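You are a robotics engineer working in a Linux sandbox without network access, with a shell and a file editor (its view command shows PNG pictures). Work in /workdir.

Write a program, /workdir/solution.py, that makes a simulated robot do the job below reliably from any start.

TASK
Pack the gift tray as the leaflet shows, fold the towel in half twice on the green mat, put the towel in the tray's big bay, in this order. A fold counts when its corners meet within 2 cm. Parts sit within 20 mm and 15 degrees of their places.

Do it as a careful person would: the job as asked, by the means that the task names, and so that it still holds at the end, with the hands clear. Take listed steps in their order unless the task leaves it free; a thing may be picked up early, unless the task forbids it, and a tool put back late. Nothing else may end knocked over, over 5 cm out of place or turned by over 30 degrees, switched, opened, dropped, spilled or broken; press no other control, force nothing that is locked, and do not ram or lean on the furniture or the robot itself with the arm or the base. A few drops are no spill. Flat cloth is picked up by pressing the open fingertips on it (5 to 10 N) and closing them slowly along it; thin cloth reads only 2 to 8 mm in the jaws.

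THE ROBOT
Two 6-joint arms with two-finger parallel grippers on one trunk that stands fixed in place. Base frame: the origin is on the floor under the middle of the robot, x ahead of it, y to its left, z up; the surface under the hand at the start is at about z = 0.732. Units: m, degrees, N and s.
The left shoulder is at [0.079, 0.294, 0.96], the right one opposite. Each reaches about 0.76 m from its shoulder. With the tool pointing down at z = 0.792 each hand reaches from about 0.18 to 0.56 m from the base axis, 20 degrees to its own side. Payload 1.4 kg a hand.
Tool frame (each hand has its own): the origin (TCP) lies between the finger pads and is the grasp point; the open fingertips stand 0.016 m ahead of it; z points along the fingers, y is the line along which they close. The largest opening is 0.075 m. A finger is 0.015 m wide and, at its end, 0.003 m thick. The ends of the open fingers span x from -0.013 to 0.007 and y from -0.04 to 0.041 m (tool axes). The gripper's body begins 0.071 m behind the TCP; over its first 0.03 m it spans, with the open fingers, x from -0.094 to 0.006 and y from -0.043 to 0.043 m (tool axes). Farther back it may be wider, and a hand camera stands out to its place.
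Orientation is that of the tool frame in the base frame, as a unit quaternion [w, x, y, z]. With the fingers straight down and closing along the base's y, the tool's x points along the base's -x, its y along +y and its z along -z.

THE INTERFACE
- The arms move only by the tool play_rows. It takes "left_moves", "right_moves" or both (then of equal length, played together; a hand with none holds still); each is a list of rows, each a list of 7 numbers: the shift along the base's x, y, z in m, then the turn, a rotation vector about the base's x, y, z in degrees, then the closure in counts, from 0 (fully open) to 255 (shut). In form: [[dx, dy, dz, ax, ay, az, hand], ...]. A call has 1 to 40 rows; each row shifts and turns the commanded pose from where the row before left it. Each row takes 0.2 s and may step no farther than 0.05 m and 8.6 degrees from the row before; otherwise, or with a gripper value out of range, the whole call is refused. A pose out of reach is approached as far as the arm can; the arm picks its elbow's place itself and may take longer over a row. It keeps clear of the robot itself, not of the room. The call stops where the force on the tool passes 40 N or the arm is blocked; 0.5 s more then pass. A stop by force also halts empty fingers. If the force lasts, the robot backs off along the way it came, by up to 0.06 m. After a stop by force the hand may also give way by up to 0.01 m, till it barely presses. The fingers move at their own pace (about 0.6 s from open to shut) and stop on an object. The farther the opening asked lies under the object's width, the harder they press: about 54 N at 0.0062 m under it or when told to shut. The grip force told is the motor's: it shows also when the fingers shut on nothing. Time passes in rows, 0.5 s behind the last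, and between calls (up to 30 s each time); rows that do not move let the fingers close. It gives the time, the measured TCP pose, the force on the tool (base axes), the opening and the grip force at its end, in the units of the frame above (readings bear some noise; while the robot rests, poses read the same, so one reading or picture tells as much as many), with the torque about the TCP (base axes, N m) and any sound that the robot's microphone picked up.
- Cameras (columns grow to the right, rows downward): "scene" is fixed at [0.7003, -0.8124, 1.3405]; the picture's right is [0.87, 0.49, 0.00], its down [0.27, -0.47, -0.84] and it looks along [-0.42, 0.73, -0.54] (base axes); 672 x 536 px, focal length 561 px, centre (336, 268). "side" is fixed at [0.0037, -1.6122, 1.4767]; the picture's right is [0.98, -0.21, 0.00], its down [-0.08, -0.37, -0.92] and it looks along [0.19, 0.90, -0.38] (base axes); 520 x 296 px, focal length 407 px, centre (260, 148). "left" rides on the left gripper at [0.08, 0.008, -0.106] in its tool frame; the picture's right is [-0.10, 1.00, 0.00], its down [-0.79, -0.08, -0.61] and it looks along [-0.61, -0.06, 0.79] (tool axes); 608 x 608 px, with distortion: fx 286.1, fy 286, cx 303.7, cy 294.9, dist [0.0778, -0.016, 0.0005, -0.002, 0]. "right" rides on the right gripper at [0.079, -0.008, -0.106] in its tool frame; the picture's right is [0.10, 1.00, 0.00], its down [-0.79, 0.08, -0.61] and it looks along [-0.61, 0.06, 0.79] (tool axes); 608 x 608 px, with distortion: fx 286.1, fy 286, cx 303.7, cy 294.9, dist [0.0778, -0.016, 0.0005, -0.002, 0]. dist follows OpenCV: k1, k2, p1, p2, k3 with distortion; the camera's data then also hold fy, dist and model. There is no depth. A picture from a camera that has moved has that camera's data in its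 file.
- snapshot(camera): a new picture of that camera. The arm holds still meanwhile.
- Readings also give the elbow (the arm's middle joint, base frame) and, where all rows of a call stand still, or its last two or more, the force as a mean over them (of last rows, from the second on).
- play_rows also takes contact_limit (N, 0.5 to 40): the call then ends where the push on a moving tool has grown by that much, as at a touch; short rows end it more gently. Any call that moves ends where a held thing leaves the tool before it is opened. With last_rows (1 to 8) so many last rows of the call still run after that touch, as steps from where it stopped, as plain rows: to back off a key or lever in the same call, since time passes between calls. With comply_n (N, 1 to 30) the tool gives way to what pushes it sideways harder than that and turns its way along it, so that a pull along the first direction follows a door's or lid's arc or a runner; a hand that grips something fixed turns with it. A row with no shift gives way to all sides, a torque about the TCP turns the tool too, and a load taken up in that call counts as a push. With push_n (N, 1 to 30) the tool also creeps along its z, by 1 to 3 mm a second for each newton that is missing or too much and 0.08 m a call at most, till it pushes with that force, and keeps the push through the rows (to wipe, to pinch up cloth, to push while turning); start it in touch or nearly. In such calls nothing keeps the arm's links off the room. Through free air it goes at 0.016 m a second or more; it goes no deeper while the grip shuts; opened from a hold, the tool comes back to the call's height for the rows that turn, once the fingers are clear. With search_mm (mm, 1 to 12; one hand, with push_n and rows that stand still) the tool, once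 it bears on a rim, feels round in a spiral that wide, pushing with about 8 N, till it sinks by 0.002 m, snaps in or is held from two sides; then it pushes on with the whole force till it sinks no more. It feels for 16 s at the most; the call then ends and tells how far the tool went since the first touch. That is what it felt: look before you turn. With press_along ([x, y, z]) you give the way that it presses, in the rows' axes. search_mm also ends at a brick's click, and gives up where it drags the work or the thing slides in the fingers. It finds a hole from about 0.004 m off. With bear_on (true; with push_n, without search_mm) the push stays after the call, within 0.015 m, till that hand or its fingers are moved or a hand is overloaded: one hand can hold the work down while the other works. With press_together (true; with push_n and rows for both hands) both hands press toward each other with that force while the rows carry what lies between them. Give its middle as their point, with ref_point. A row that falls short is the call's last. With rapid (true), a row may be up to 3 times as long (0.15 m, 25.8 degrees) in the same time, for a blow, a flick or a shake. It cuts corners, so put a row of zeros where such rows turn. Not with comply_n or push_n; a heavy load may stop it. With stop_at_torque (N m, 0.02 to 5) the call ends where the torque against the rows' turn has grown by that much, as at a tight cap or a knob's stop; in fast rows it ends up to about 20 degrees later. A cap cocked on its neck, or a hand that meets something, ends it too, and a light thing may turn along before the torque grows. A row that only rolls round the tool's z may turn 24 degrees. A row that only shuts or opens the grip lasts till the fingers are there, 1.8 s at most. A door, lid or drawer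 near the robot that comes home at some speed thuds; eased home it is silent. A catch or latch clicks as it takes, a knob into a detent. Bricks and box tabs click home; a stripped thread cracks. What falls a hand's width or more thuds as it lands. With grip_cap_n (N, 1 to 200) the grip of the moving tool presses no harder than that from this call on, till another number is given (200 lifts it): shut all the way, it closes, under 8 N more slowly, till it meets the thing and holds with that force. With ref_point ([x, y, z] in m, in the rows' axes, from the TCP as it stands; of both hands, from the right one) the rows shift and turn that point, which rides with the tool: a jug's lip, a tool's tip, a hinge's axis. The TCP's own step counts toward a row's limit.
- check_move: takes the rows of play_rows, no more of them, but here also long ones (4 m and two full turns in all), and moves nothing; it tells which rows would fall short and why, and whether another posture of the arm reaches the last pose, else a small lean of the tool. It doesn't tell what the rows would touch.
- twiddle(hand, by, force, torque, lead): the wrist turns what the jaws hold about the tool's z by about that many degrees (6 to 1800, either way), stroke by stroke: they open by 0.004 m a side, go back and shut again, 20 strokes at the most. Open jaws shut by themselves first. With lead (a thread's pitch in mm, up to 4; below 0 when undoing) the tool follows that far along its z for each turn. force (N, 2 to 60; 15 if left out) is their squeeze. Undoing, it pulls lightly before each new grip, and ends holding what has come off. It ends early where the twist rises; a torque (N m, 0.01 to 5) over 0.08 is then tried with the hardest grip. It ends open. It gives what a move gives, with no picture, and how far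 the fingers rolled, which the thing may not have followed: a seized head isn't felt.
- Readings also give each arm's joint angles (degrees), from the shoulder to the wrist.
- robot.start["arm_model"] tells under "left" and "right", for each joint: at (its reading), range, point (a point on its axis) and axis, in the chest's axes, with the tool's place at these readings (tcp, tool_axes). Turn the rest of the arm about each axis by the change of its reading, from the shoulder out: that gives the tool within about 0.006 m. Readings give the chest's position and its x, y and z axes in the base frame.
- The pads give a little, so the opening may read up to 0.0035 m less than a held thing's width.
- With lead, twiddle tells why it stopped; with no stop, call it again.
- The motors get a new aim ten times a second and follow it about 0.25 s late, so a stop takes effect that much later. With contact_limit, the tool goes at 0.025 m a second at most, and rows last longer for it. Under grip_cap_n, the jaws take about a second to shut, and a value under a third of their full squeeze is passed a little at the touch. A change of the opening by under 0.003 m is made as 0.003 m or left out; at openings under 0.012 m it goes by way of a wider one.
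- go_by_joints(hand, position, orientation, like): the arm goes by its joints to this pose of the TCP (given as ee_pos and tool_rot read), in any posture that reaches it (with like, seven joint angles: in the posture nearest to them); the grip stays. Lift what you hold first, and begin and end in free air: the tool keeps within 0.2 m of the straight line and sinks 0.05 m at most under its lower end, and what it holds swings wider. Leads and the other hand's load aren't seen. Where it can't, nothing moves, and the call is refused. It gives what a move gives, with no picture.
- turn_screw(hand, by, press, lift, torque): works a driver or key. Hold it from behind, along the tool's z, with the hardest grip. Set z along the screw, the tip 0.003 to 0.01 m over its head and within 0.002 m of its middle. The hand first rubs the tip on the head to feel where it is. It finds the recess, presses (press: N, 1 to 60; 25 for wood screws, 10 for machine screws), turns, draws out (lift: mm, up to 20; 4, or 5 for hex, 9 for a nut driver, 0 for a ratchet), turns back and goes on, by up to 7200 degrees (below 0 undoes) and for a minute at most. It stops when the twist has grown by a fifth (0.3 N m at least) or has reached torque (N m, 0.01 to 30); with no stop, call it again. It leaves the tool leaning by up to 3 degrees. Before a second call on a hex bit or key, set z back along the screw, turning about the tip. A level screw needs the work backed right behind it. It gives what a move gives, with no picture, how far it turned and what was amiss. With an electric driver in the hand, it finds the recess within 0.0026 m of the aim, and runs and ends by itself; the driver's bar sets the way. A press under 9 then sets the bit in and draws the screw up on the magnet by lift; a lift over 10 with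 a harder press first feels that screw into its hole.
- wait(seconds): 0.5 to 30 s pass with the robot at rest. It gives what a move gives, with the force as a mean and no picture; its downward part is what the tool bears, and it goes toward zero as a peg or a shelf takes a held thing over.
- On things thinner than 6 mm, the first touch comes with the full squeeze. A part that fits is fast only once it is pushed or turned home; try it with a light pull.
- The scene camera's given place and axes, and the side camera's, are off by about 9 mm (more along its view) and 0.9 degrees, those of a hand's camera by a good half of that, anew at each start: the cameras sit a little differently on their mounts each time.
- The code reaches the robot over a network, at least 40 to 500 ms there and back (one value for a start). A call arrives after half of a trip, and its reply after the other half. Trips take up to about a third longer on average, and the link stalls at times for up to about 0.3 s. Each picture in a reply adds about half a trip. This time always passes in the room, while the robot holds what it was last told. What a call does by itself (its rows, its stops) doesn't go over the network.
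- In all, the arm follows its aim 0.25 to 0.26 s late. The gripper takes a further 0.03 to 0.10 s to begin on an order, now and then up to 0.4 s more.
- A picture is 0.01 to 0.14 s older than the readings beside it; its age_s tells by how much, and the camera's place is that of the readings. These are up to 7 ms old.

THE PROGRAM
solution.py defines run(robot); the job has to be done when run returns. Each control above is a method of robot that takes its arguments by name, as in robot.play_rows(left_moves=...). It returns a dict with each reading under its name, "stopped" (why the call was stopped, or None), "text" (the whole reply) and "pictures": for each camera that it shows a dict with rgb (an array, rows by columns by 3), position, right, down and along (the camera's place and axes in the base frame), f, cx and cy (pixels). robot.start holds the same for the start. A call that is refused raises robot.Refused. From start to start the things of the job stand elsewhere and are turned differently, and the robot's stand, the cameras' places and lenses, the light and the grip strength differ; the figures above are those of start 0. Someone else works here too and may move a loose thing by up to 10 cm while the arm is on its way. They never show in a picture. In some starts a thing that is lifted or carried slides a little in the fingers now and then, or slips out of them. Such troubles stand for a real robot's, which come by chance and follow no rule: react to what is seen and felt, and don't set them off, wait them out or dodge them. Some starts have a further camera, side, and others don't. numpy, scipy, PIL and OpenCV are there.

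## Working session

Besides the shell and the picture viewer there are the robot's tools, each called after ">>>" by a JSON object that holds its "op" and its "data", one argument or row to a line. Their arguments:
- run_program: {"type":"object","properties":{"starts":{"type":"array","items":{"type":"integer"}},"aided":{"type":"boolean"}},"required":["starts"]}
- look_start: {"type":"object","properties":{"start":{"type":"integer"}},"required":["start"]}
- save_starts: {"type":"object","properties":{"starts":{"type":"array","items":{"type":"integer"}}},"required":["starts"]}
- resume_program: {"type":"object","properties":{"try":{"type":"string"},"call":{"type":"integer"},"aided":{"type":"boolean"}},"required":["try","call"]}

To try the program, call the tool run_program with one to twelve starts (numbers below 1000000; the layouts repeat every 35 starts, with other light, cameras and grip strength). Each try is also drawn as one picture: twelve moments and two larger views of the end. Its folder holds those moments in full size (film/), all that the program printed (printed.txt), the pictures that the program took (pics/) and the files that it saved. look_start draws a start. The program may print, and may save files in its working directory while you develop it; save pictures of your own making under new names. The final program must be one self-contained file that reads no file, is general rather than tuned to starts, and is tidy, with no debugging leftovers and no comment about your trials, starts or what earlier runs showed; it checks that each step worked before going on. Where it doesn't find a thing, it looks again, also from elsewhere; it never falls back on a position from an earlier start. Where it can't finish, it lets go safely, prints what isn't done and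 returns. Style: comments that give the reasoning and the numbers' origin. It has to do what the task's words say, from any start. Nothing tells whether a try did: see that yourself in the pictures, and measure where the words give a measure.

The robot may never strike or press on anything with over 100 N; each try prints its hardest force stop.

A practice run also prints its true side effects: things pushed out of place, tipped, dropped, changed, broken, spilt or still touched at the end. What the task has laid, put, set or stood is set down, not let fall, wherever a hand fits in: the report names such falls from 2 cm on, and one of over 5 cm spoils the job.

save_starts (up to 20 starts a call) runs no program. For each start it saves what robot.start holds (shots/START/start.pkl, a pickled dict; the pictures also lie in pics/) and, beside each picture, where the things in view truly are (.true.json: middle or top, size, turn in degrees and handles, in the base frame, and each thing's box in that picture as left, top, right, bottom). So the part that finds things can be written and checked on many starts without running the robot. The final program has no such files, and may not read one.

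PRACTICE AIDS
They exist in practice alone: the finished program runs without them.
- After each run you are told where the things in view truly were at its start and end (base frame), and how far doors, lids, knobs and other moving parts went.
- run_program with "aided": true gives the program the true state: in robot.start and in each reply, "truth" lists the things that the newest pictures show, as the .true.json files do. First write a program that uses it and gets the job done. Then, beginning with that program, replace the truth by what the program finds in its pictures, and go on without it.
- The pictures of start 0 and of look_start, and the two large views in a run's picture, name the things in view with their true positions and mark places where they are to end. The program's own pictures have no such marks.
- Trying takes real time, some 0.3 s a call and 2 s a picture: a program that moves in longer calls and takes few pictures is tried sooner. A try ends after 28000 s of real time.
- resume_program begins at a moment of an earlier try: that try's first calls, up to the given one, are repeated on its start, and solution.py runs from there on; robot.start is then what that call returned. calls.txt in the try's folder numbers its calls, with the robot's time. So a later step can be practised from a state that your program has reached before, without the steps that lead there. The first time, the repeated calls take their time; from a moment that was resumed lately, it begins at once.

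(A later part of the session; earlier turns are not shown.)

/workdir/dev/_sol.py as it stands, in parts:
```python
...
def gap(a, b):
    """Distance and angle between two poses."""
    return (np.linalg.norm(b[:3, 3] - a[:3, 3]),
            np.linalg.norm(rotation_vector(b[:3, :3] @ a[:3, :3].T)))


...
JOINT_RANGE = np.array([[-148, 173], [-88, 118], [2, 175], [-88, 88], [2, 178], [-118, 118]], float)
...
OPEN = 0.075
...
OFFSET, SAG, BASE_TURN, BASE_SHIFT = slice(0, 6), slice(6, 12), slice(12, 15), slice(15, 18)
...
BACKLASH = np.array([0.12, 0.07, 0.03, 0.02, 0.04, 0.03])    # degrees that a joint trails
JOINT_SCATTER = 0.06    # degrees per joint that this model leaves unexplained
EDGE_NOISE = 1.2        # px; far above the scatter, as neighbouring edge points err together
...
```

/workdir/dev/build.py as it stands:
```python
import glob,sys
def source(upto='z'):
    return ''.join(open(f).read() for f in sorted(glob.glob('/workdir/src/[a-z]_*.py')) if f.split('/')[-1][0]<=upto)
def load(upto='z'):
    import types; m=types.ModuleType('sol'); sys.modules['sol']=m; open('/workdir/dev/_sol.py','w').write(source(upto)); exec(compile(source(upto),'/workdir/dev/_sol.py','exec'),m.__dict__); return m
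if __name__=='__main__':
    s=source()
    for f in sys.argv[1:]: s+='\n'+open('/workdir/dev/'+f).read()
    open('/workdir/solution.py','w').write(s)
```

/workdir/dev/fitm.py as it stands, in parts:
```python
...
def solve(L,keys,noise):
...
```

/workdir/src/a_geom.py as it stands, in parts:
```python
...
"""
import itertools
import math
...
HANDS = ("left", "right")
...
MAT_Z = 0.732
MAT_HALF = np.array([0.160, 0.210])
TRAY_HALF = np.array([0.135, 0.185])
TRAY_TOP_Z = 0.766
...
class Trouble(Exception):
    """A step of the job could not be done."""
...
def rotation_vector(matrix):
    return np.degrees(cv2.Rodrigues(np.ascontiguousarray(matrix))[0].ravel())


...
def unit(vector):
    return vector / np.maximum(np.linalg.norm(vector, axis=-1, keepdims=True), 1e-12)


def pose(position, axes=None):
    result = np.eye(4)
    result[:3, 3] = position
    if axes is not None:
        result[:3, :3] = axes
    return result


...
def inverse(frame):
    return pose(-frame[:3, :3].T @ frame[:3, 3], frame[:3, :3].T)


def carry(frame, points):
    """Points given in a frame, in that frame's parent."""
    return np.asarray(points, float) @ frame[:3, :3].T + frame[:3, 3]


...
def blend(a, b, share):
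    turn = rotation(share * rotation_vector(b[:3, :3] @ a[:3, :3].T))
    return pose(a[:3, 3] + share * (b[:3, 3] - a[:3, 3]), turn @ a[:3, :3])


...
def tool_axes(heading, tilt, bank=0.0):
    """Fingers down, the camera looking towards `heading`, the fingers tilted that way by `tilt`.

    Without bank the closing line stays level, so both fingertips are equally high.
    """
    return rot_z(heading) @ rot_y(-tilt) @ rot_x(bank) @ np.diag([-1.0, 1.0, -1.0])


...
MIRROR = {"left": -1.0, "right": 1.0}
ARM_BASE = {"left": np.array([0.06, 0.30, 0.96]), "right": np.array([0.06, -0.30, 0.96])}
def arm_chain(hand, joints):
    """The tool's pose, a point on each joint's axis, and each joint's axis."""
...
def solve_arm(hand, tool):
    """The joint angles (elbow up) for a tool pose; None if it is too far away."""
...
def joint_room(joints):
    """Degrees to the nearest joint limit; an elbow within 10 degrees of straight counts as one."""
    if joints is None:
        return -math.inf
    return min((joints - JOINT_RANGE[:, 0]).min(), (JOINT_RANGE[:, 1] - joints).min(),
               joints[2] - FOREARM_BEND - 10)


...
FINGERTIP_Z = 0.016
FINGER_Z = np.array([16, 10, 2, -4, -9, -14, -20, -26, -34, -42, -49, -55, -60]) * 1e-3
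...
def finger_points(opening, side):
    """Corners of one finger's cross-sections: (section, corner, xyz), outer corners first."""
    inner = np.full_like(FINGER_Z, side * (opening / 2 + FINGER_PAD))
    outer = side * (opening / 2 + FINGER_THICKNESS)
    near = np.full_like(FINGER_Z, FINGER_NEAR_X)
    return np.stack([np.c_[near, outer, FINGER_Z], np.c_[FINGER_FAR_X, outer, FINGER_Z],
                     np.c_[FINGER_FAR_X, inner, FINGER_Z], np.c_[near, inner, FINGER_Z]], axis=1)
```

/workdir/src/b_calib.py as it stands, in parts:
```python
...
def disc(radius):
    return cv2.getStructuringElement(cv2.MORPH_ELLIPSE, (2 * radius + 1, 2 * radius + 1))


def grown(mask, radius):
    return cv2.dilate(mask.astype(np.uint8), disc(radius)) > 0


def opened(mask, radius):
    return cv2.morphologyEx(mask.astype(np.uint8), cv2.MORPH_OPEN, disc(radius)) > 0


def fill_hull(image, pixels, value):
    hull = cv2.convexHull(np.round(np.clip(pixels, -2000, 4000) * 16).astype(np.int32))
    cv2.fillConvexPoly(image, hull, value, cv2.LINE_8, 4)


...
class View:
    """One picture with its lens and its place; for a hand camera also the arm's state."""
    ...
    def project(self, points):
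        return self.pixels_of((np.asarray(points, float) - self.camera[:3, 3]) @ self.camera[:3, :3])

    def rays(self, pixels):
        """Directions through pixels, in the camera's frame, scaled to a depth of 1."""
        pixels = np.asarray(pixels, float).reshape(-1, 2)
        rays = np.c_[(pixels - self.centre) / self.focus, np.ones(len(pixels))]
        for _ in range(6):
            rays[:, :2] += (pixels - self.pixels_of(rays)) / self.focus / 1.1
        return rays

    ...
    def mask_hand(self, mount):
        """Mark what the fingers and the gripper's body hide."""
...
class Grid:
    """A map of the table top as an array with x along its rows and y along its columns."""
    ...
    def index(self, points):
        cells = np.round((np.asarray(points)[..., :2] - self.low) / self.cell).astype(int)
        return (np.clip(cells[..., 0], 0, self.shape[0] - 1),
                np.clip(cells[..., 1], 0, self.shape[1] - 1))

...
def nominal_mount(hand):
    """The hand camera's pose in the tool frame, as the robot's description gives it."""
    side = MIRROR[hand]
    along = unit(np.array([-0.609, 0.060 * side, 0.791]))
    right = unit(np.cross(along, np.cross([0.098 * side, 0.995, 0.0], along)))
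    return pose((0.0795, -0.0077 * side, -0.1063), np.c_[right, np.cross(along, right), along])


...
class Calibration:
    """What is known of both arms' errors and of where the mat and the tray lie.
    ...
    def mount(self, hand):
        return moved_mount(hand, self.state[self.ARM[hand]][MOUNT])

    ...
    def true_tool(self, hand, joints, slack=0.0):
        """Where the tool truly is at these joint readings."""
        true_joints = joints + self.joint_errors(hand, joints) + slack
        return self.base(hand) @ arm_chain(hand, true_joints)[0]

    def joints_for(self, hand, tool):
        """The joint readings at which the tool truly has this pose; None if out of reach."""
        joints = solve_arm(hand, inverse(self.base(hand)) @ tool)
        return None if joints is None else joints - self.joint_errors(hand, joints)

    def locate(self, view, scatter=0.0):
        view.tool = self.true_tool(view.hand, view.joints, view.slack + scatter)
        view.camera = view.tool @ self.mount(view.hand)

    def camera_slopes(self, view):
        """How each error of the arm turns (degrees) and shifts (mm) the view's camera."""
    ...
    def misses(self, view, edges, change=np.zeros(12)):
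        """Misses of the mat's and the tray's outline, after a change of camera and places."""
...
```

View /workdir/pics/m.png

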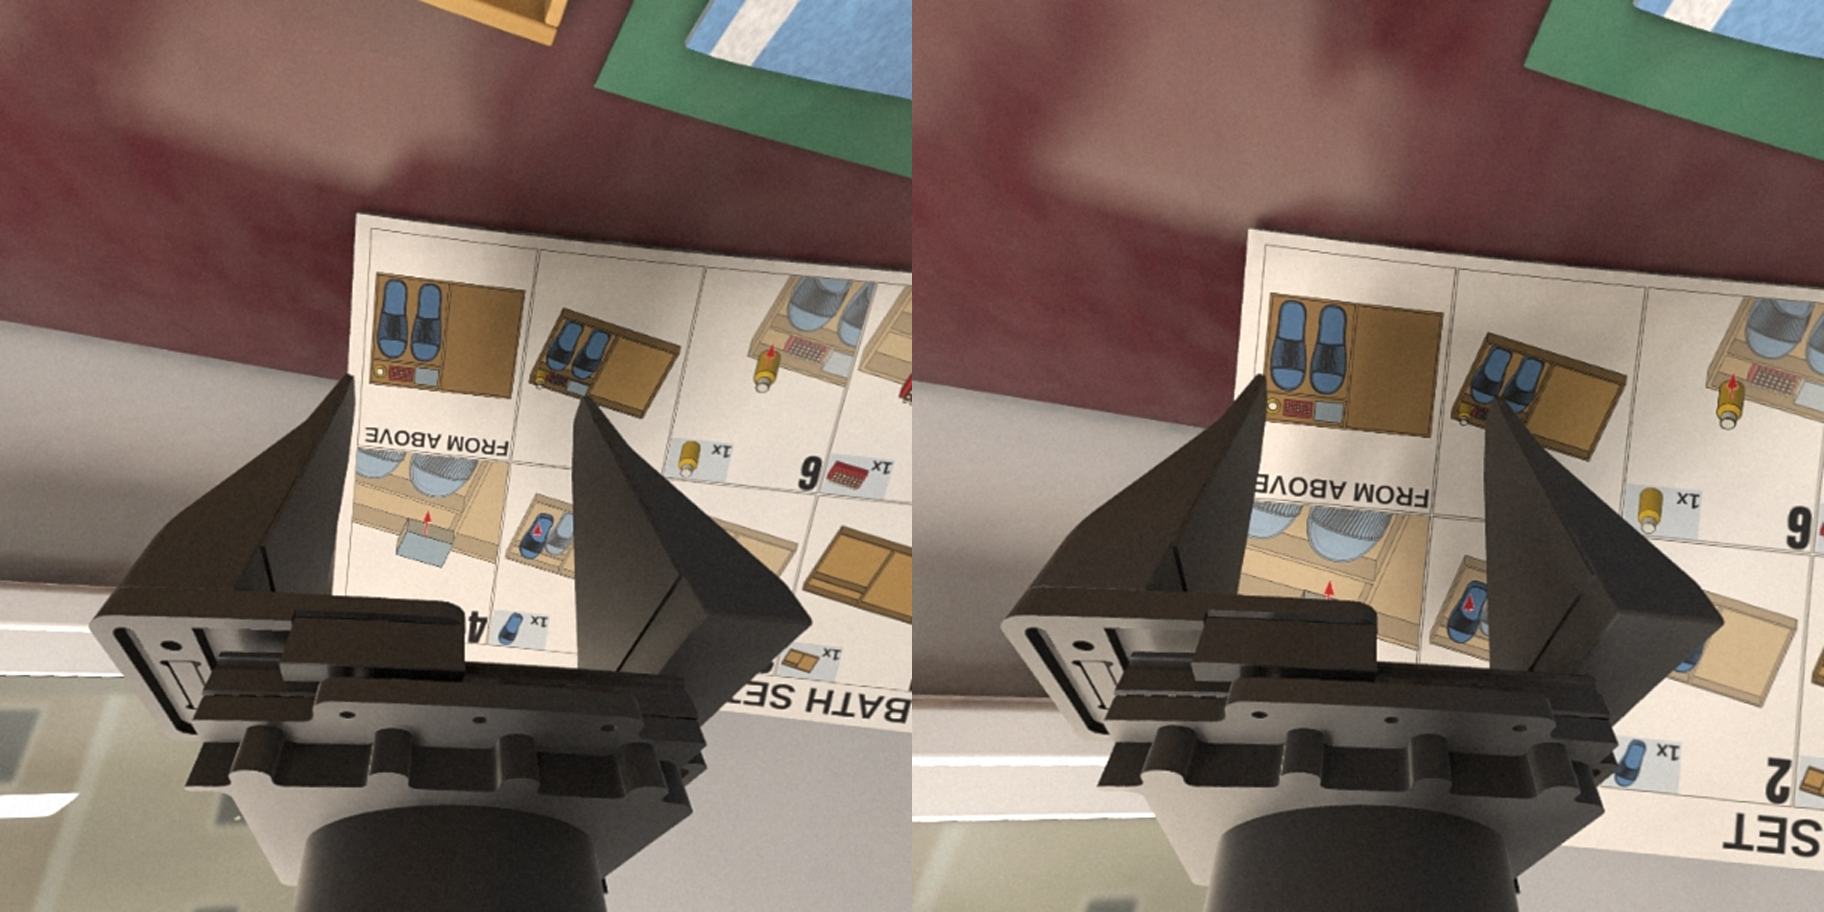

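```bash
cd /workdir; cat > src/d_space.py <<'E'


# ---------------------------------------------------------------------------------------------
# Free space
# ---------------------------------------------------------------------------------------------

def box_surface(low, high, spacing):
    """Points on the faces of a box."""
    lines = [np.linspace(a, b, 2 + int((b - a) / spacing)) for a, b in zip(low, high)]
    points = np.stack(np.meshgrid(*lines, indexing="ij"), -1).reshape(-1, 3)
    return points[(np.isclose(points, low) | np.isclose(points, high)).any(1)]


# The gripper's finger bases, its body and its camera (tool axes), each with 4 mm to spare.
GRIPPER_POINTS = np.vstack([box_surface((-0.096, -0.066, -0.074), (0.010, 0.066, -0.053), 0.014),
                            box_surface((-0.098, -0.047, -0.105), (0.010, 0.047, -0.074), 0.030),
                            box_surface((0.064, -0.026, -0.132), (0.106, 0.026, -0.092), 0.014)])
# The wrist's motors and the links are 34 mm in radius at most; balls of 44 mm stand in for them.
LINK_BALL = 0.044 * unit(box_surface((-1, -1, -1), (1, 1, 1), 1.5))


@functools.lru_cache(maxsize=None)
def hand_points(opening):
    """Points on the fingers and the gripper, in the tool frame."""
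    levels = np.arange(FINGERTIP_Z, FINGER_Z[-1], -0.003)
    points = [GRIPPER_POINTS]
    for side in (-1, 1):
        corners = finger_points(opening, side).reshape(len(FINGER_Z), -1)
        corners = np.array([np.interp(-levels, -FINGER_Z, column) for column in corners.T])
        corners = corners.T.reshape(-1, 4, 3)
        points += [corners.reshape(-1, 3), corners[::2, :2].mean(1), corners[::2, 2:].mean(1)]
    return np.vstack(points)


def link_points(hand, joints):
    """Points around the forearm and the wrist."""
    tool, points, axes = arm_chain(hand, joints)
    elbow, pitch, wrist = points[2:5]
    outward = -MIRROR[hand] * axes[4]       # the fifth joint's housing juts out this way
    centres = [elbow + (pitch - elbow) * share for share in (0, 0.25, 0.5, 0.75)]
    centres += [pitch + 0.012 * axes[3], pitch - 0.012 * axes[3], wrist,
                wrist + 0.04 * tool[:3, 2], wrist + 0.075 * outward]
    return (np.array(centres)[:, None] + LINK_BALL).reshape(-1, 3)


FINE_GRID = Grid((0.0, -0.95), (1.0, 0.85), 0.002)
TALL = 2.0
PLATFORM = box_surface((0.0, -0.43, 0.79), (0.165, 0.43, 0.86), 1.0)     # the arms stand on it


class Space:
    """The room as a map of heights, with convex solids standing in it."""

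    def __init__(self, ground, solids):
        self.heights = ground.astype(np.float32)
        for corners in sorted(solids, key=lambda corners: corners[:, 2].max()):
            cells = (corners[:, 1::-1] - FINE_GRID.low[::-1]) / FINE_GRID.cell
            fill_hull(self.heights, cells, float(corners[:, 2].max()))
        self.heights = np.maximum(self.heights, ground.astype(np.float32))
        self.widened = {}

    def headroom(self, points, margin):
        """How far the lowest of the points stays above whatever is within `margin` of it."""
        if margin not in self.widened:
            self.widened[margin] = cv2.dilate(self.heights, disc(round(margin / FINE_GRID.cell)))
        return (points[..., 2] - self.widened[margin][FINE_GRID.index(points)]).min()
E
sed -i 's/^import itertools/import functools\nimport itertools/' src/a_geom.py
cat > dev/doe.py <<'E'
import os; os.environ['OMP_NUM_THREADS']='1'
import build,pickle,time; build.load('d'); from sol import *
np.set_printoptions(linewidth=220,suppress=True)
P=pickle.load(open('../shots/0/start.pkl','rb'))['pictures']
rng=np.random.default_rng(0)
LAY=[(.345,-.065),(.345,.135),(.495,-.015),(.495,.085),(.42,.035)]
def outline(c,half,z):
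    t=np.linspace(-1,1,120)[:,None]; o=np.ones_like(t)
    return np.c_[np.vstack([np.c_[t,o],np.c_[t,-o],np.c_[o,t],np.c_[-o,t]])*half+c,np.full(480,z)]
V={}
for h in HANDS:
    V[h]=View(P[h],h,None,0.,.075); V[h].mask_hand(nominal_mount(h))
def info(h,q,lay):
    C=Calibration(); C.state[48:]=[lay[0]*1e3,lay[1]*1e3,0,lay[0]*1e3,lay[1]*1e3-425,0]
    v=V[h]; v.joints=q; C.locate(v); E=[]
    for pts in (outline(lay,MAT_HALF,MAT_Z),outline((lay[0],lay[1]-.425),TRAY_HALF,TRAY_TOP_Z)):
        px=v.project(pts); ok=(px.min(1)>8)&(px.max(1)<600); px=px[ok]; px=px[v.clear[px[:,1].astype(int),px[:,0].astype(int)]]
        if len(px)>1:
            d=np.r_[0,np.minimum(np.linalg.norm(np.diff(px,axis=0),axis=1),6)].cumsum()//4; px=px[np.r_[True,np.diff(d)>0]]
        E.append(v.rays(px))
    m=np.concatenate(C.misses(v,E))
    if len(m)<5: return np.zeros((54,54))
    S=np.array([np.concatenate(C.misses(v,E,.01*e))-m for e in np.eye(12)]).T/.01
    S=S[np.abs(m)<1]
    link=np.zeros((12,60)); link[:6,C.ARM[h]]=C.camera_slopes(v); link[:6,54:]=link[:6,C.ARM[h]][:,OFFSET]; link[6:,48:54]=np.eye(6)
    I=link.T@S.T@S@link/EDGE_NOISE**2; I[54:,54:]+=np.eye(6)/JOINT_SCATTER**2
    return I[:54,:54]-I[:54,54:]@np.linalg.solve(I[54:,54:],I[54:,:54])
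def Q(h,c): return solve_arm(h,pose(c[:3],tool_axes(*c[3:])))
def safe(h,c):
    q=Q(h,c)
    if joint_room(q)<8: return False
    T=arm_chain(h,q)[0]; p=np.vstack([carry(T,hand_points(.075)),link_points(h,q)])
    if p[:,2].min()<.83 or p[:,1].max()>.41: return False
    if ((p[:,0]>.50+(p[:,2]-.73)/2.5)&(p[:,2]<1.03)&(p[:,1]<.3)).any(): return False
    if ((p[:,0]<.19)&(p[:,2]<.89)).any(): return False
    return (p[:,1]*-MIRROR[h]).min()>-.12
FIX={'left':[(.35,.19,.95,0,0,0),(.30,.26,.97,30,0,0),(.42,.30,1.02,25,25,0),(.44,.20,1.0,-10,25,0)],
     'right':[(.35,-.17,.95,0,0,0),(.42,-.15,1.0,10,25,0),(.40,-.42,1.0,-15,20,0)]}
for h in HANDS: print([(safe(h,c),Q(h,c).round()) for c in FIX[h]])
def work(h,lay):
    G=[]; C=Calibration(); v=V[h]
    pts=[(lay[0]+dx,lay[1]+dy) for dx in (-.1,.05,.22) for dy in ((.0,.25,.42) if h=='left' else (.1,-.2,-.5))]
    for x,y in pts:
        b=np.degrees(np.arctan2(y-ARM_BASE[h][1],x-.06))
        for hd in (0,50,-50):
            for t in (15,30,45):
                q=solve_arm(h,pose((x,y,.76),tool_axes(b+hd,t)))
                if joint_room(q)>0: break
            else: continue
            v.joints=q; C.locate(v); g=np.zeros((6,54)); g[:,C.ARM[h]]=C.camera_slopes(v)
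            G.append(g[5]); G.append(g[0]*2.5); G.append(g[1]*2.5)
    return np.array(G)
prior=np.linalg.inv(Calibration().covariance)
for k in (0,24): prior[k+18:k+24,k+18:k+24]+=np.diag(1/np.array([.5,.5,.3,1,1,1.5])**2)
I=[prior+sum(info(h,Q(h,c),lay) for h in HANDS for c in FIX[h]) for lay in LAY]
W={h:[work(h,l) for l in LAY] for h in HANDS}
cand={}
for h in HANDS:
    cand[h]=[]
    while len(cand[h])<350:
        c=(round(rng.uniform(.22,.5),2),round(rng.uniform(-.05,.35) if h=='left' else rng.uniform(-.55,.05),2),round(rng.uniform(.85,1.05),2),5*rng.integers(-20,21),5*rng.integers(-5,9),5*rng.integers(-6,7))
        if safe(h,c): cand[h].append((c,[info(h,Q(h,c),l) for l in LAY]))
def score(h,I): return np.sqrt([np.einsum('ij,jk,ik->i',w,np.linalg.inv(i),w).reshape(-1,3).mean(0) for w,i in zip(W[h],I)])
for n in range(7):
    for h in HANDS:
        c,J=min(cand[h],key=lambda cj:(score(h,[a+b for a,b in zip(I,cj[1])])**2).sum()); I=[a+b for a,b in zip(I,J)]
        print(h,tuple(float(x) for x in c),Q(h,c).round(),score(h,I).mean(0).round(2))
E
cd dev && time python3 doe.py
```

```text
[(np.True_, array([18., 18., 91., 71., 90., 18.])), (np.True_, array([  4.,   1., 105.,  73.,  90.,  34.])), (np.True_, array([  2.,   8.,  88.,  62., 101.,  25.])), (np.True_, array([15., 13., 86., 56., 92.,  5.]))]
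[(np.True_, array([21., 19., 89., 72., 90., 21.])), (np.True_, array([24., 13., 87., 56., 96., 12.])), (np.True_, array([-20.,  11.,  88.,  61.,  88.,  -4.]))]
left (0.45, 0.06, 0.86, -65.0, 25.0, -20.0) [ 24.  48.  66.  61.  59. -44.] [1.31 0.55 0.6 ]
right (0.46, 0.0, 0.98, 95.0, 35.0, 0.0) [ 31.  45.  44.  74.  59. -60.] [1.31 0.44 0.57]
left (0.23, 0.03, 0.87, -10.0, 15.0, -10.0) [ 54.   6. 124.  32.  93.  42.] [0.9  0.34 0.45]
right (0.26, -0.26, 0.94, 95.0, 10.0, -30.0) [ 24. -44. 147.  46.  91. -69.] [0.97 0.34 0.45]
left (0.27, 0.23, 1.01, -45.0, 40.0, 5.0) [ 11. -37. 129.  51.  73. -27.] [0.68 0.28 0.4 ]
right (0.34, -0.33, 0.87, 70.0, 30.0, 15.0) [-15.  19. 109.  66.  60. -93.] [0.77 0.26 0.35]
left (0.23, 0.23, 0.87, 5.0, -25.0, -20.0) [  1.  17. 124.  62.  68.   6.] [0.6  0.24 0.3 ]
right (0.3, -0.24, 0.88, -65.0, -5.0, 30.0) [ -8. -17. 151.  23.  70.  63.] [0.64 0.23 0.32]
left (0.48, 0.29, 0.93, -35.0, 15.0, -10.0) [ -2.  36.  67.  70.  73. -37.] [0.53 0.22 0.28]
right (0.42, -0.54, 0.9, 35.0, 15.0, 0.0) [-34.  36.  74.  64.  76. -68.] [0.56 0.21 0.3 ]
left (0.45, -0.01, 1.03, -55.0, 25.0, 10.0) [ 41.  44.  33.  76.  94. -13.] [0.48 0.2  0.25]
right (0.5, 0.03, 0.87, -35.0, 20.0, 10.0) [ 37.  59.  42.  63. 106.  68.] [0.5  0.19 0.27]
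left (0.48, 0.19, 0.87, 95.0, 10.0, 0.0) [ 13.  39.  76.  68. 100. 108.] [0.44 0.19 0.24]
right (0.3, -0.12, 0.89, -30.0, 20.0, -20.0) [ 42.  24.  98.  73. 114.  79.] [0.45 0.18 0.24]
real	0m12.455s
user	0m12.311s
sys	0m0.080s
```

```bash
cd /workdir; cat > src/e_arms.py <<'E'


# ---------------------------------------------------------------------------------------------
# Moving the arms
# ---------------------------------------------------------------------------------------------

ROW_SHIFT, ROW_TURN = 0.040, 7.0     # per row at full pace, safely under 0.05 m and 8.6 degrees
TRAVEL_MARGIN = 0.012                # the hand trails its path by about this much at full pace


def joint_line(*corners):
    """Joint angles along straight lines between the corners, at most 2 degrees apart."""
    return np.vstack([np.linspace(a, b, 2 + int(np.abs(b - a).max() / 2))
                      for a, b in zip(corners, corners[1:])])


def pose_line(*corners):
    """Poses along straight lines between the corners, at most 8 mm and 3 degrees apart."""
    poses = [corners[0]]
    for a, b in zip(corners, corners[1:]):
        distance, angle = gap(a, b)
        count = 1 + int(max(distance / 0.008, angle / 3))
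        poses += [blend(a, b, k / count) for k in range(1, count + 1)]
    return poses


class Arms:
    """Both arms, commanded in true coordinates.

    Every move is reckoned from where the readings put the arm, so errors of tracking never add up.
    """

    def __init__(self, robot):
        self.robot = robot
        self.calibration = Calibration()
        self.joints, self.opening, self.force = {}, {}, {}
        self.slack = {hand: np.zeros(6) for hand in HANDS}
        self.asked_opening = {hand: OPEN for hand in HANDS}
        self.read(robot.start)

    def read(self, reply):
        for hand in HANDS:
            joints = np.delete(reply[hand + "_joint angles"], 2)
            moved = joints - self.joints.get(hand, joints)
            self.slack[hand] = np.where(abs(moved) > 0.25, -BACKLASH * np.sign(moved), self.slack[hand])
            self.joints[hand] = joints
            self.opening[hand] = reply[hand + "_gripper_width"]
            self.force[hand] = np.array(reply[hand + "_contact_force"])

    def tool(self, hand):
        return self.calibration.true_tool(hand, self.joints[hand], self.slack[hand])

    def reach(self, hand, tools, room=1.0):
        """The joint angles along a run of tool poses; None if the arm cannot follow it."""
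        path = []
        for tool in tools:
            joints = self.calibration.joints_for(hand, tool)
            if joint_room(joints) < room or (path and np.abs(joints - path[-1]).max() > 60):
                return None
            path.append(joints)
        return np.array(path)

    def headroom(self, hand, path, space, margin, opening, load=None):
        """How far the arm, and a load given in tool axes, stay above things along a path."""
        own = hand_points(round(opening, 3))
        own = own if load is None else np.vstack([own, load])
        least = math.inf
        for joints in path:
            tool = self.calibration.true_tool(hand, joints)
            links = carry(tool @ inverse(arm_chain(hand, joints)[0]), link_points(hand, joints))
            least = min(least, space.headroom(np.vstack([carry(tool, own), links]), margin))
            if least < -0.02:
                break
        return least

    def send(self, poses, openings, **options):
        """Play rows through the given poses (as the robot reads them); tells why it stopped."""
        rows = {}
        for hand, run in poses.items():
            closures = np.interp(openings[hand], (0, OPEN), (255, 0))
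            rows[hand] = [[*map(float, b[:3, 3] - a[:3, 3]),
                           *map(float, rotation_vector(b[:3, :3] @ a[:3, :3].T)), round(closure)]
                          for a, b, closure in zip(run, run[1:], map(float, closures))]
            self.asked_opening[hand] = openings[hand][-1]
        for first in range(0, max(map(len, rows.values())), 40):
            reply = self.robot.play_rows(
                **{hand + "_moves": rows[hand][first:first + 40] for hand in rows}, **options)
            self.read(reply)
            if reply["stopped"]:
                return reply["stopped"]
        return None

    def follow(self, paths, pace=1.0, opening=None, **options):
        """Follow joint paths of equal length, starting and ending gently."""
        paths = {hand: np.vstack([self.joints[hand], path]) for hand, path in paths.items()}
        steps = []
        for hand, path in paths.items():
            poses = [arm_chain(hand, joints)[0] for joints in path]
            gaps = np.array([gap(a, b) for a, b in zip(poses, poses[1:])])
            steps.append((gaps / (ROW_SHIFT, ROW_TURN)).max(1) / pace + 1e-9)
        progress = np.r_[0, np.max(steps, axis=0).cumsum()]
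        rows = np.r_[0, 0.5, np.ones(int(progress[-1])), 0.5, 0].cumsum()    # a last row to settle
        rows *= progress[-1] / rows[-1]
        poses, openings = {}, {}
        for hand, path in paths.items():
            joints = np.array([np.interp(rows, progress, column) for column in path.T]).T
            poses[hand] = [arm_chain(hand, row)[0] for row in joints]
            openings[hand] = [self.asked_opening[hand] if opening is None else opening] * (len(rows) - 1)
        return self.send(poses, openings, **options)

    def move(self, runs, pace=0.5, **options):
        """Take each tool in a straight line through its poses; tells why it stopped."""
        count = max(len(pose_line(self.tool(hand), run[0])) for hand, run in runs.items())
        paths = {}
        for hand, run in runs.items():
            lead_in = [blend(self.tool(hand), run[0], k / count) for k in range(1, count)]
            paths[hand] = self.reach(hand, lead_in + list(run), room=-3.0)
            if paths[hand] is None:
                raise Trouble(f"the {hand} arm cannot reach where it should go")
        return self.follow(paths, pace, **options)

    def settle(self, hand, goal, tolerance=0.001, tries=3, **options):
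        """Go straight to a pose, and go on while friction leaves the tool short of it."""
        for _ in range(tries):
            distance, angle = gap(self.tool(hand), goal)
            if distance < tolerance and angle < 1.5:
                break
            stopped = self.move({hand: [goal]}, **options)
            if stopped:
                return stopped
        return None

    def grip(self, hands, opening, rows=1, **options):
        """Change the opening over a number of rows while the hands stand still."""
        return self.send({hand: [np.eye(4)] * (rows + 1) for hand in hands},
                         {hand: np.linspace(self.asked_opening[hand], opening, rows + 1)[1:]
                          for hand in hands}, **options)

    def route(self, hand, goal, space, opening):
        """A free joint path to the goal: straight if possible, else with the arm drawn up."""
        start = self.joints[hand]

        def raised(joints, angle):
            joints = joints + np.array([0, -1.0, 0.3, 0.4, 0, 0]) * angle
            return np.clip(joints, JOINT_RANGE[:, 0] + 2, JOINT_RANGE[:, 1] - 2)

        detours = [[]] + [[raised((start + goal) / 2, angle)] for angle in (8, 16)]
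        detours += [[raised(start, angle), raised(goal, angle)] for angle in (8, 16, 28)]
        detours += [[raised(start, angle), PARKED[hand], raised(goal, angle)] for angle in (8, 20)]
        for margin in (TRAVEL_MARGIN, TRAVEL_MARGIN / 3):
            for detour in detours:
                path = joint_line(start, *detour, goal)
                # The ends are taken as they are; the way between must be no worse than they.
                ends = self.headroom(hand, path[[0, -1]], space, margin, opening)
                if self.headroom(hand, path, space, margin, opening) >= min(margin, max(ends, 0.0)):
                    return path
        return None

    def travel(self, hand, goal, space, opening=OPEN):
        """Take the empty hand through free air to these joint angles."""
        if np.abs(goal - self.joints[hand]).max() < 1 and abs(opening - self.opening[hand]) < 0.004:
            return
        path = self.route(hand, goal, space, max(opening, self.opening[hand]))
        if path is None:
            raise Trouble(f"the {hand} arm finds no free way")
        if self.follow({hand: path}, opening=opening):
            raise Trouble(f"the {hand} arm was stopped on its way")

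    def picture(self, hand):
        view = View(self.robot.snapshot(camera=hand)["pictures"][hand], hand, self.joints[hand],
                    self.slack[hand], self.opening[hand])
        view.mask_hand(self.calibration.mount(hand))
        self.calibration.locate(view)
        return view


def posture(hand, x, y, z, heading, tilt, bank):
    return solve_arm(hand, pose((x, y, z), tool_axes(heading, tilt, bank)))


# Out of the other arm's way and high above everything, in front of the own shoulder.
PARKED = {"left": posture("left", 0.29, 0.31, 0.97, 0, 5, 0),
          "right": posture("right", 0.28, -0.42, 0.97, -25, 5, 0)}

# Where the arms look from before anything is known (x, y, z, heading, tilt, bank): high and near
# the robot. Together these views cover the table and turn every joint both ways.
SURVEY = {"left": [(0.42, 0.30, 1.02, 25, 25, 0), (0.44, 0.20, 1.00, -10, 25, 0),
                   (0.48, 0.29, 0.93, -35, 15, -10), (0.45, 0.06, 0.86, -65, 25, -20),
                   (0.23, 0.03, 0.87, -10, 15, -10), (0.27, 0.23, 1.01, -45, 40, 5),
                   (0.23, 0.23, 0.87, 5, -25, -20), (0.30, 0.26, 0.97, 30, 0, 0)],
          "right": [(0.42, -0.15, 1.00, 10, 25, 0), (0.46, 0.00, 0.98, 95, 35, 0),
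                    (0.26, -0.26, 0.94, 95, 10, -30), (0.34, -0.33, 0.87, 70, 30, 15),
                    (0.42, -0.54, 0.90, 35, 15, 0), (0.40, -0.42, 1.00, -15, 20, 0),
                    (0.30, -0.24, 0.88, -65, -5, 30)]}
E
cat > dev/chk_survey.py <<'E'
import os; os.environ['OMP_NUM_THREADS']='1'
import build,pickle,time; build.load('e'); from sol import *
np.set_printoptions(linewidth=220,suppress=True)
for h in HANDS:
    qs=[posture(h,.35,.18*-MIRROR[h],.95,0,0,0)]+([PARKED[h]] if h=='right' else [])+[posture(h,*c) for c in SURVEY[h]]+[PARKED[h]]
    for a,b in zip(qs,qs[1:]):
        p=np.vstack([np.vstack([carry(arm_chain(h,q)[0],hand_points(.075)),link_points(h,q)]) for q in joint_line(a,b)])
        pl=p[(p[:,0]<.19)]
        print(h,b.round(),p.min(0).round(2),p.max(0).round(2),'plat',pl[:,2].min().round(2) if len(pl) else None,'leaf',(p[:,0]-(p[:,2]-.73)/2.5).max().round(2))
print(len(hand_points(.075)),len(link_points('left',PARKED['left'])))
E
cd dev; python3 chk_survey.py
```

```text
left [  2.   8.  88.  62. 101.  25.] [0.07 0.11 0.93] [0.52 0.39 1.3 ] plat 1.17 leaf 0.36
left [15. 13. 86. 56. 92.  5.] [0.07 0.12 0.98] [0.52 0.39 1.3 ] plat 1.17 leaf 0.37
left [ -2.  36.  67.  70.  73. -37.] [0.09 0.12 0.91] [0.61 0.41 1.28] plat 1.15 leaf 0.48
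left [ 24.  48.  66.  61.  59. -44.] [ 0.19 -0.01  0.83] [0.63 0.41 1.22] plat None leaf 0.5
left [ 54.   6. 124.  32.  93.  42.] [ 0.05 -0.07  0.83] [0.6  0.3  1.27] plat 0.93 leaf 0.48
left [ 11. -37. 129.  51.  73. -27.] [-0.12 -0.04  0.85] [0.37 0.38 1.27] plat 0.93 leaf 0.25
left [  1.  17. 124.  62.  68.   6.] [-0.12  0.15  0.84] [0.44 0.37 1.27] plat 0.97 leaf 0.35
left [  4.   1. 105.  73.  90.  34.] [0.04 0.18 0.84] [0.46 0.37 1.27] plat 0.97 leaf 0.35
left [ -2.  -4. 110.  69.  90.  -2.] [0.02 0.18 0.95] [0.46 0.38 1.27] plat 1.05 leaf 0.3
right [-28.   0. 106.  69.  90.  -3.] [ 0.03 -0.52  0.93] [ 0.51 -0.11  1.27] plat 1.05 leaf 0.36
right [24. 13. 87. 56. 96. 12.] [ 0.03 -0.52  0.95] [ 0.51 -0.07  1.28] plat 1.05 leaf 0.35
right [ 31.  45.  44.  74.  59. -60.] [ 0.09 -0.31  0.96] [0.57 0.05 1.28] plat 1.14 leaf 0.41
right [ 24. -44. 147.  46.  91. -69.] [-0.13 -0.41  0.91] [0.57 0.05 1.31] plat 0.95 leaf 0.41
right [-15.  19. 109.  66.  60. -93.] [-0.13 -0.49  0.84] [ 0.48 -0.18  1.27] plat 0.95 leaf 0.37
right [-34.  36.  74.  64.  76. -68.] [ 0.12 -0.64  0.84] [ 0.53 -0.27  1.25] plat 1.14 leaf 0.42
right [-20.  11.  88.  61.  88.  -4.] [ 0.08 -0.64  0.88] [ 0.53 -0.28  1.28] plat 1.14 leaf 0.42
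right [ -8. -17. 151.  23.  70.  63.] [-0.04 -0.5   0.85] [ 0.5  -0.16  1.28] plat 0.98 leaf 0.35
right [-28.   0. 106.  69.  90.  -3.] [-0.04 -0.52  0.85] [ 0.42 -0.16  1.27] plat 0.98 leaf 0.3
628 234
```

```bash
cd /workdir; sed -i 's/(0.27, 0.23, 1.01, -45, 40, 5)/(0.34, 0.20, 1.00, -45, 40, 5)/; s/(0.26, -0.26, 0.94, 95, 10, -30)/(0.32, -0.21, 0.92, 95, 10, -30)/' src/e_arms.py; cd dev; python3 chk_survey.py | sed -n '6,7p;13,14p'; python3 - <<'E'
import pickle,cv2,numpy as np
ims=[]
for s in range(40):
    P=pickle.load(open(f'../shots/{s}/start.pkl','rb'))['pictures']
    ims.append(cv2.resize(P['left']['rgb'][:420],(240,166),interpolation=cv2.INTER_AREA))
cv2.imwrite('../pics/m.png',np.vstack([np.hstack(ims[i:i+8]) for i in range(0,40,8)])[:,:,::-1])
E
```

```text
left [ 15. -20. 123.  39.  76. -23.] [-0.05 -0.04  0.85] [0.41 0.36 1.27] plat 0.93 leaf 0.28
left [  1.  17. 124.  62.  68.   6.] [-0.05  0.12  0.84] [0.45 0.36 1.27] plat 0.97 leaf 0.35
right [ 30. -22. 142.  28.  94. -64.] [-0.05 -0.38  0.89] [0.57 0.05 1.27] plat 1.1 leaf 0.41
right [-15.  19. 109.  66.  60. -93.] [-0.05 -0.49  0.84] [ 0.48 -0.12  1.27] plat 1.1 leaf 0.37
```

View /workdir/pics/m.png

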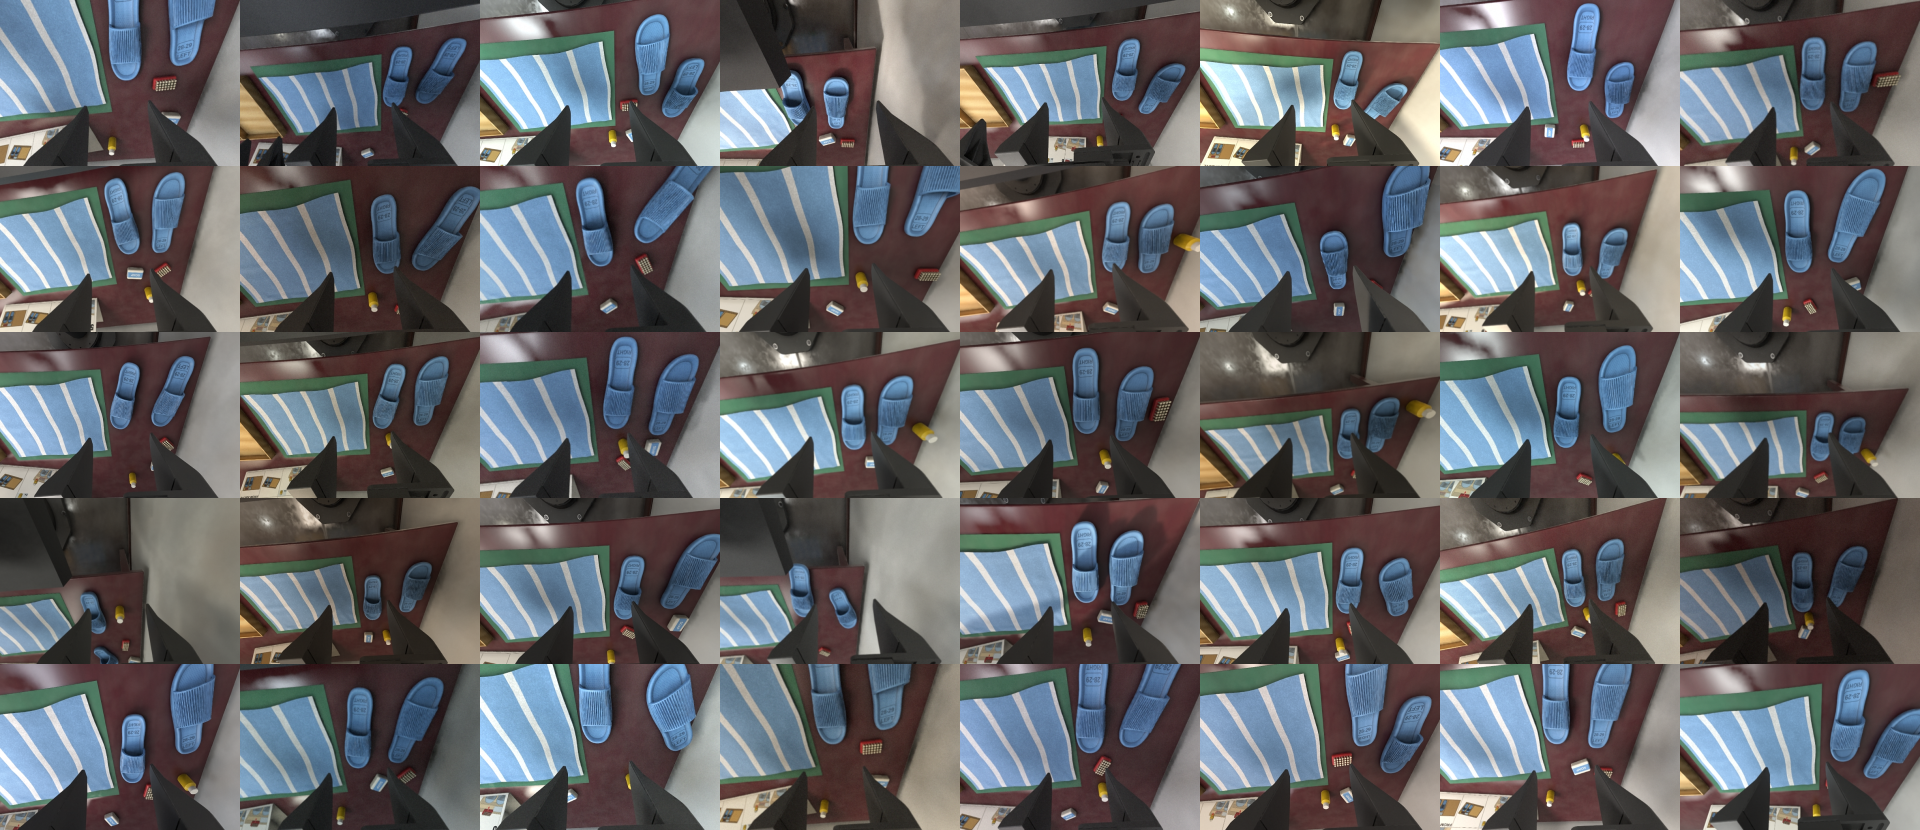

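```bash
cd /workdir/dev; python3 - <<'E'
import pickle,numpy as np
for s in range(36):
    d=pickle.load(open(f'../shots/{s}/start.pkl','rb'))
    print(s,d['left_ee_pos'],np.delete(d['left_joint angles'],2).round(),d['right_ee_pos'],np.delete(d['right_joint angles'],2).round(),d['left_gripper_width'],round(d['pictures']['left']['f']),d['chest position'])
E
```

```text
0 [0.347, 0.1886, 0.9485] [19. 17. 92. 71. 90. 19.] [0.3575, -0.1667, 0.9486] [21. 21. 87. 72. 90. 21.] 0.075 286 [-0.0002, 0.0001, 0.9602]
1 [0.2555, 0.0942, 1.0105] [40. 10. 87. 83. 90. 40.] [0.3611, -0.1575, 0.9486] [22. 22. 85. 73. 90. 22.] 0.0751 286 [0.0002, -0.0001, 0.96]
2 [0.2943, 0.1583, 0.9781] [27.  9. 96. 76. 90. 27.] [0.2628, -0.0712, 0.9959] [43. 14. 85. 80. 90. 43.] 0.0749 286 [0.0001, 0.0001, 0.96]
3 [0.1596, 0.5452, 0.9483] [-59.   3. 109.  68.  91. -59.] [0.2702, 0.0359, 0.9481] [53. 34. 67. 78. 90. 53.] 0.075 286 [-0.0, 0.0, 0.9601]
4 [0.2565, 0.0906, 1.0154] [41. 11. 84. 85. 90. 41.] [0.2977, -0.1513, 0.9875] [28. 10. 92. 78. 90. 28.] 0.0749 286 [0.0, 0.0002, 0.96]
5 [0.2896, 0.2666, 1.0031] [ 7.  1. 99. 80. 89.  6.] [0.2719, -0.0182, 0.9485] [48. 24. 82. 73. 90. 48.] 0.075 286 [0.0001, 0.0001, 0.96]
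6 [0.3232, 0.2255, 0.9848] [14. 10. 93. 77. 90. 13.] [0.314, -0.1057, 0.9486] [33. 19. 89. 72. 90. 33.] 0.0749 286 [0.0001, 0.0001, 0.9601]
7 [0.3402, 0.199, 0.948] [17. 15. 95. 70. 90. 17.] [0.268, -0.0537, 0.9821] [44. 18. 84. 79. 90. 44.] 0.075 286 [0.0, 0.0001, 0.9598]
8 [0.2812, 0.1823, 1.0159] [24.  4. 92. 84. 90. 24.] [0.2496, -0.1081, 1.0152] [39.  7. 89. 84. 90. 39.] 0.0752 286 [-0.0, 0.0002, 0.9598]
9 [0.3434, 0.1964, 0.948] [17. 15. 94. 70. 90. 17.] [0.2698, -0.0443, 0.9481] [45. 20. 89. 72. 90. 45.] 0.075 286 [0.0, 0.0, 0.9602]
10 [0.3361, 0.2086, 0.9483] [16. 13. 97. 70. 90. 16.] [0.2569, -0.0946, 0.9971] [40. 10. 90. 80. 90. 40.] 0.075 286 [-0.0001, 0.0, 0.96]
11 [0.3298, 0.2182, 0.9487] [15. 12. 99. 69. 90. 15.] [0.2722, -0.0121, 0.9484] [48. 25. 81. 74. 90. 48.] 0.075 286 [0.0002, 0.0, 0.9602]
12 [0.2773, 0.3163, 0.9764] [ -4.  -2. 108.  75.  90.  -4.] [0.2718, 0.0278, 0.9485] [52. 33. 69. 78. 90. 52.] 0.075 286 [0.0001, -0.0003, 0.9601]
13 [0.3439, 0.2447, 0.948] [10. 14. 96. 70. 90. 10.] [0.2712, -0.034, 0.9916] [46. 22. 76. 82. 90. 46.] 0.075 286 [0.0, -0.0002, 0.9599]
14 [0.319, 0.2321, 1.0161] [13.  9. 87. 84. 90. 12.] [0.2623, -0.0731, 0.976] [42. 14. 90. 76. 90. 42.] 0.075 286 [-0.0001, 0.0001, 0.9599]
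15 [0.3845, 0.2501, 0.9476] [ 8. 22. 86. 72. 90.  8.] [0.2672, -0.0539, 0.9489] [44. 18. 92. 71. 90. 44.] 0.0751 286 [0.0, 0.0, 0.9599]
16 [0.3087, 0.2471, 1.0212] [10.  6. 89. 85. 90. 10.] [0.3265, -0.0704, 0.9483] [37. 26. 80. 74. 90. 36.] 0.075 286 [0.0001, 0.0002, 0.96]
17 [0.2772, 0.1867, 1.0208] [24.  3. 92. 85. 90. 23.] [0.265, -0.0731, 1.004] [42. 14. 83. 82. 90. 42.] 0.0749 286 [0.0, 0.0001, 0.9601]
18 [0.3638, 0.1548, 0.9486] [23. 23. 84. 73. 90. 23.] [0.3036, -0.1374, 1.0094] [29. 13. 83. 84. 90. 29.] 0.075 286 [-0.0001, 0.0001, 0.9601]
19 [0.3623, 0.2583, 0.9483] [ 7. 17. 92. 71. 90.  7.] [0.2644, -0.0563, 0.9486] [44. 18. 91. 72. 90. 44.] 0.075 286 [0.0, 0.0001, 0.9599]
20 [0.3582, 0.1653, 0.9483] [21. 21. 86. 72. 90. 21.] [0.3014, -0.1433, 1.0126] [29. 12. 84. 84. 90. 29.] 0.0749 286 [0.0001, 0.0001, 0.96]
21 [0.2941, 0.1584, 0.9788] [27.  8. 96. 76. 90. 27.] [0.3159, -0.1049, 0.9483] [33. 19. 89. 72. 90. 33.] 0.075 286 [0.0001, -0.0002, 0.9597]
22 [0.3288, 0.219, 0.9481] [ 14.  11. 100.  69.  90.  14.] [0.2681, -0.0363, 0.9488] [46. 21. 86. 73. 90. 46.] 0.0749 286 [-0.0002, -0.0001, 0.96]
23 [0.2931, 0.2651, 0.9825] [  7.   1. 103.  76.  90.   7.] [0.2725, -0.0022, 0.9485] [49. 27. 78. 75. 90. 49.] 0.0749 286 [0.0001, 0.0001, 0.9599]
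24 [0.1599, 0.5444, 0.983] [-59.   2. 102.  76.  91. -59.] [0.2692, 0.0471, 0.9479] [54. 37. 63. 80. 90. 54.] 0.075 286 [-0.0001, 0.0001, 0.9601]
25 [0.2871, 0.1725, 1.0089] [25.  6. 91. 82. 90. 25.] [0.3027, -0.1398, 0.9727] [29. 12. 92. 75. 90. 29.] 0.0749 286 [-0.0, -0.0, 0.96]
26 [0.3315, 0.2157, 0.9485] [15. 12. 98. 69. 90. 15.] [0.3248, -0.0731, 0.9484] [36. 25. 82. 74. 90. 36.] 0.075 286 [-0.0001, -0.0001, 0.96]
27 [0.1701, 0.5352, 0.9906] [-56.   2. 101.  77.  91. -56.] [0.2711, 0.0241, 0.9483] [52. 32. 70. 77. 90. 52.] 0.075 286 [0.0001, -0.0, 0.96]
28 [0.3443, 0.2802, 0.9474] [ 3. 14. 97. 70. 90.  3.] [0.271, -0.027, 0.9716] [47. 22. 79. 78. 90. 47.] 0.075 286 [-0.0, -0.0, 0.9602]
29 [0.3418, 0.1988, 0.9712] [17. 15. 90. 75. 90. 17.] [0.2685, -0.0449, 0.9488] [45. 19. 89. 71. 90. 45.] 0.075 286 [-0.0002, -0.0, 0.96]
30 [0.3138, 0.2416, 1.0011] [11.  7. 92. 81. 91. 11.] [0.3232, -0.0805, 0.9486] [36. 24. 83. 73. 90. 35.] 0.075 286 [-0.0, -0.0001, 0.96]
31 [0.3211, 0.2286, 0.979] [13.  9. 95. 76. 90. 13.] [0.2666, -0.0556, 0.9486] [44. 17. 92. 71. 90. 44.] 0.075 286 [-0.0, 0.0001, 0.9601]
32 [0.3327, 0.2145, 0.9485] [15. 12. 98. 69. 90. 15.] [0.3227, -0.0865, 0.9484] [35. 23. 84. 73. 90. 35.] 0.0752 286 [-0.0001, 0.0, 0.9601]
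33 [0.2841, 0.4064, 0.9482] [-22.   4. 108.  68.  90. -22.] [0.2686, 0.0452, 0.9478] [54. 36. 64. 80. 90. 54.] 0.0751 286 [0.0002, -0.0002, 0.9599]
34 [0.3102, 0.2445, 0.9484] [ 11.   6. 105.  69.  90.  11.] [0.2661, -0.0728, 1.0136] [42. 14. 80. 84. 90. 42.] 0.075 286 [0.0, -0.0002, 0.96]
35 [0.3543, 0.2187, 0.948] [13. 17. 92. 71. 90. 13.] [0.3213, -0.0878, 0.9487] [35. 22. 85. 72. 90. 34.] 0.0751 286 [0.0002, -0.0001, 0.9599]
```

```bash
cd /workdir/dev; cat > t_wb.py <<'E'
import os; os.environ['OMP_NUM_THREADS']='1'
import build,pickle,time; build.load('e'); from sol import *
np.set_printoptions(linewidth=220,suppress=True,precision=3)
R=[]
for s in range(40):
    P=pickle.load(open(f'../shots/{s}/start.pkl','rb'))['pictures']
    for h in HANDS:
        v=View(P[h],h,None,0.,.075); v.mask_hand(nominal_mount(h))
        gr=opened(v.green&v.clear,2)
        if gr.sum()<300: print(s,h,'nogreen'); continue
        hull=np.zeros(gr.shape,np.uint8); fill_hull(hull,np.argwhere(gr)[:,::-1],1); inside=(hull>0)&v.clear&~grown(gr,4)
        bl=inside&opened(v.blue,2)
        wh=inside&grown(bl,12)&(v.shares[...,0]>np.median(v.shares[bl][:,0])+.05)&(v.brightness>np.median(v.brightness[bl]))
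        wh=cv2.erode(wh.astype(np.uint8),disc(1))>0
        tb=opened(v.table&v.clear,3)&grown(gr,30); wd=opened(v.wood&v.clear,4)
        R.append([np.median(v.colours[m],axis=0) if m.sum()>30 else np.full(3,np.nan) for m in (gr,bl,wh,tb,wd)])
R=np.array(R); sh=lambda c:c/c.sum(-1,keepdims=True)
print('mean',np.nanmean(R,0)); print('min',np.nanmin(R,0)); print('max',np.nanmax(R,0))
print('raw',np.nanmean(sh(R),0),np.nanstd(sh(R),0))
for k,n in enumerate(('green','blue','white')):
    N=sh(R/sh(R[:,k:k+1])*np.nanmean(sh(R[:,k]),0)); print(n); print(np.c_[np.nanstd(N,0),np.nanmin(N,0),np.nanmax(N,0)])
E
python3 t_wb.py
```

```text
mean [[ 76.761 110.791  88.087]
 [122.881 155.383 186.058]
 [214.924 214.619 211.284]
 [ 84.026  55.239  54.776]
 [168.931 136.331  82.846]]
min [[ 42.54   58.506  43.406]
 [ 86.964 102.515 118.892]
 [151.531 141.576 134.521]
 [ 54.078  32.225  30.442]
 [ 56.31   45.337  18.64 ]]
max [[106.114 150.411 120.365]
 [180.03  210.956 242.859]
 [258.53  258.553 257.709]
 [116.415  80.284  79.821]
 [247.581 203.933 146.228]]
raw [[0.278 0.402 0.32 ]
 [0.264 0.335 0.401]
 [0.335 0.335 0.33 ]
 [0.433 0.284 0.282]
 [0.442 0.355 0.203]] [[0.013 0.004 0.013]
 [0.012 0.003 0.012]
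 [0.012 0.003 0.012]
 [0.019 0.007 0.015]
 [0.029 0.018 0.044]]
green
[[0.    0.    0.    0.278 0.402 0.32  0.278 0.402 0.32 ]
 [0.005 0.003 0.005 0.256 0.327 0.378 0.281 0.344 0.413]
 [0.005 0.003 0.004 0.316 0.329 0.32  0.345 0.341 0.352]
 [0.01  0.006 0.004 0.401 0.268 0.273 0.459 0.303 0.296]
 [0.029 0.017 0.044 0.408 0.332 0.096 0.505 0.403 0.245]]
blue
[[0.005 0.003 0.004 0.263 0.393 0.309 0.287 0.41  0.341]
 [0.    0.    0.    0.264 0.335 0.401 0.264 0.335 0.401]
 [0.005 0.002 0.005 0.315 0.323 0.322 0.344 0.339 0.351]
 [0.01  0.006 0.006 0.395 0.266 0.271 0.454 0.304 0.303]
 [0.027 0.018 0.043 0.405 0.33  0.095 0.503 0.406 0.248]]
white
[[0.004 0.003 0.004 0.27  0.396 0.299 0.295 0.409 0.329]
 [0.005 0.002 0.005 0.257 0.332 0.379 0.283 0.348 0.409]
 [0.    0.    0.    0.335 0.335 0.33  0.335 0.335 0.33 ]
 [0.011 0.006 0.006 0.399 0.267 0.265 0.458 0.303 0.298]
 [0.027 0.018 0.043 0.409 0.339 0.097 0.5   0.406 0.246]]
```

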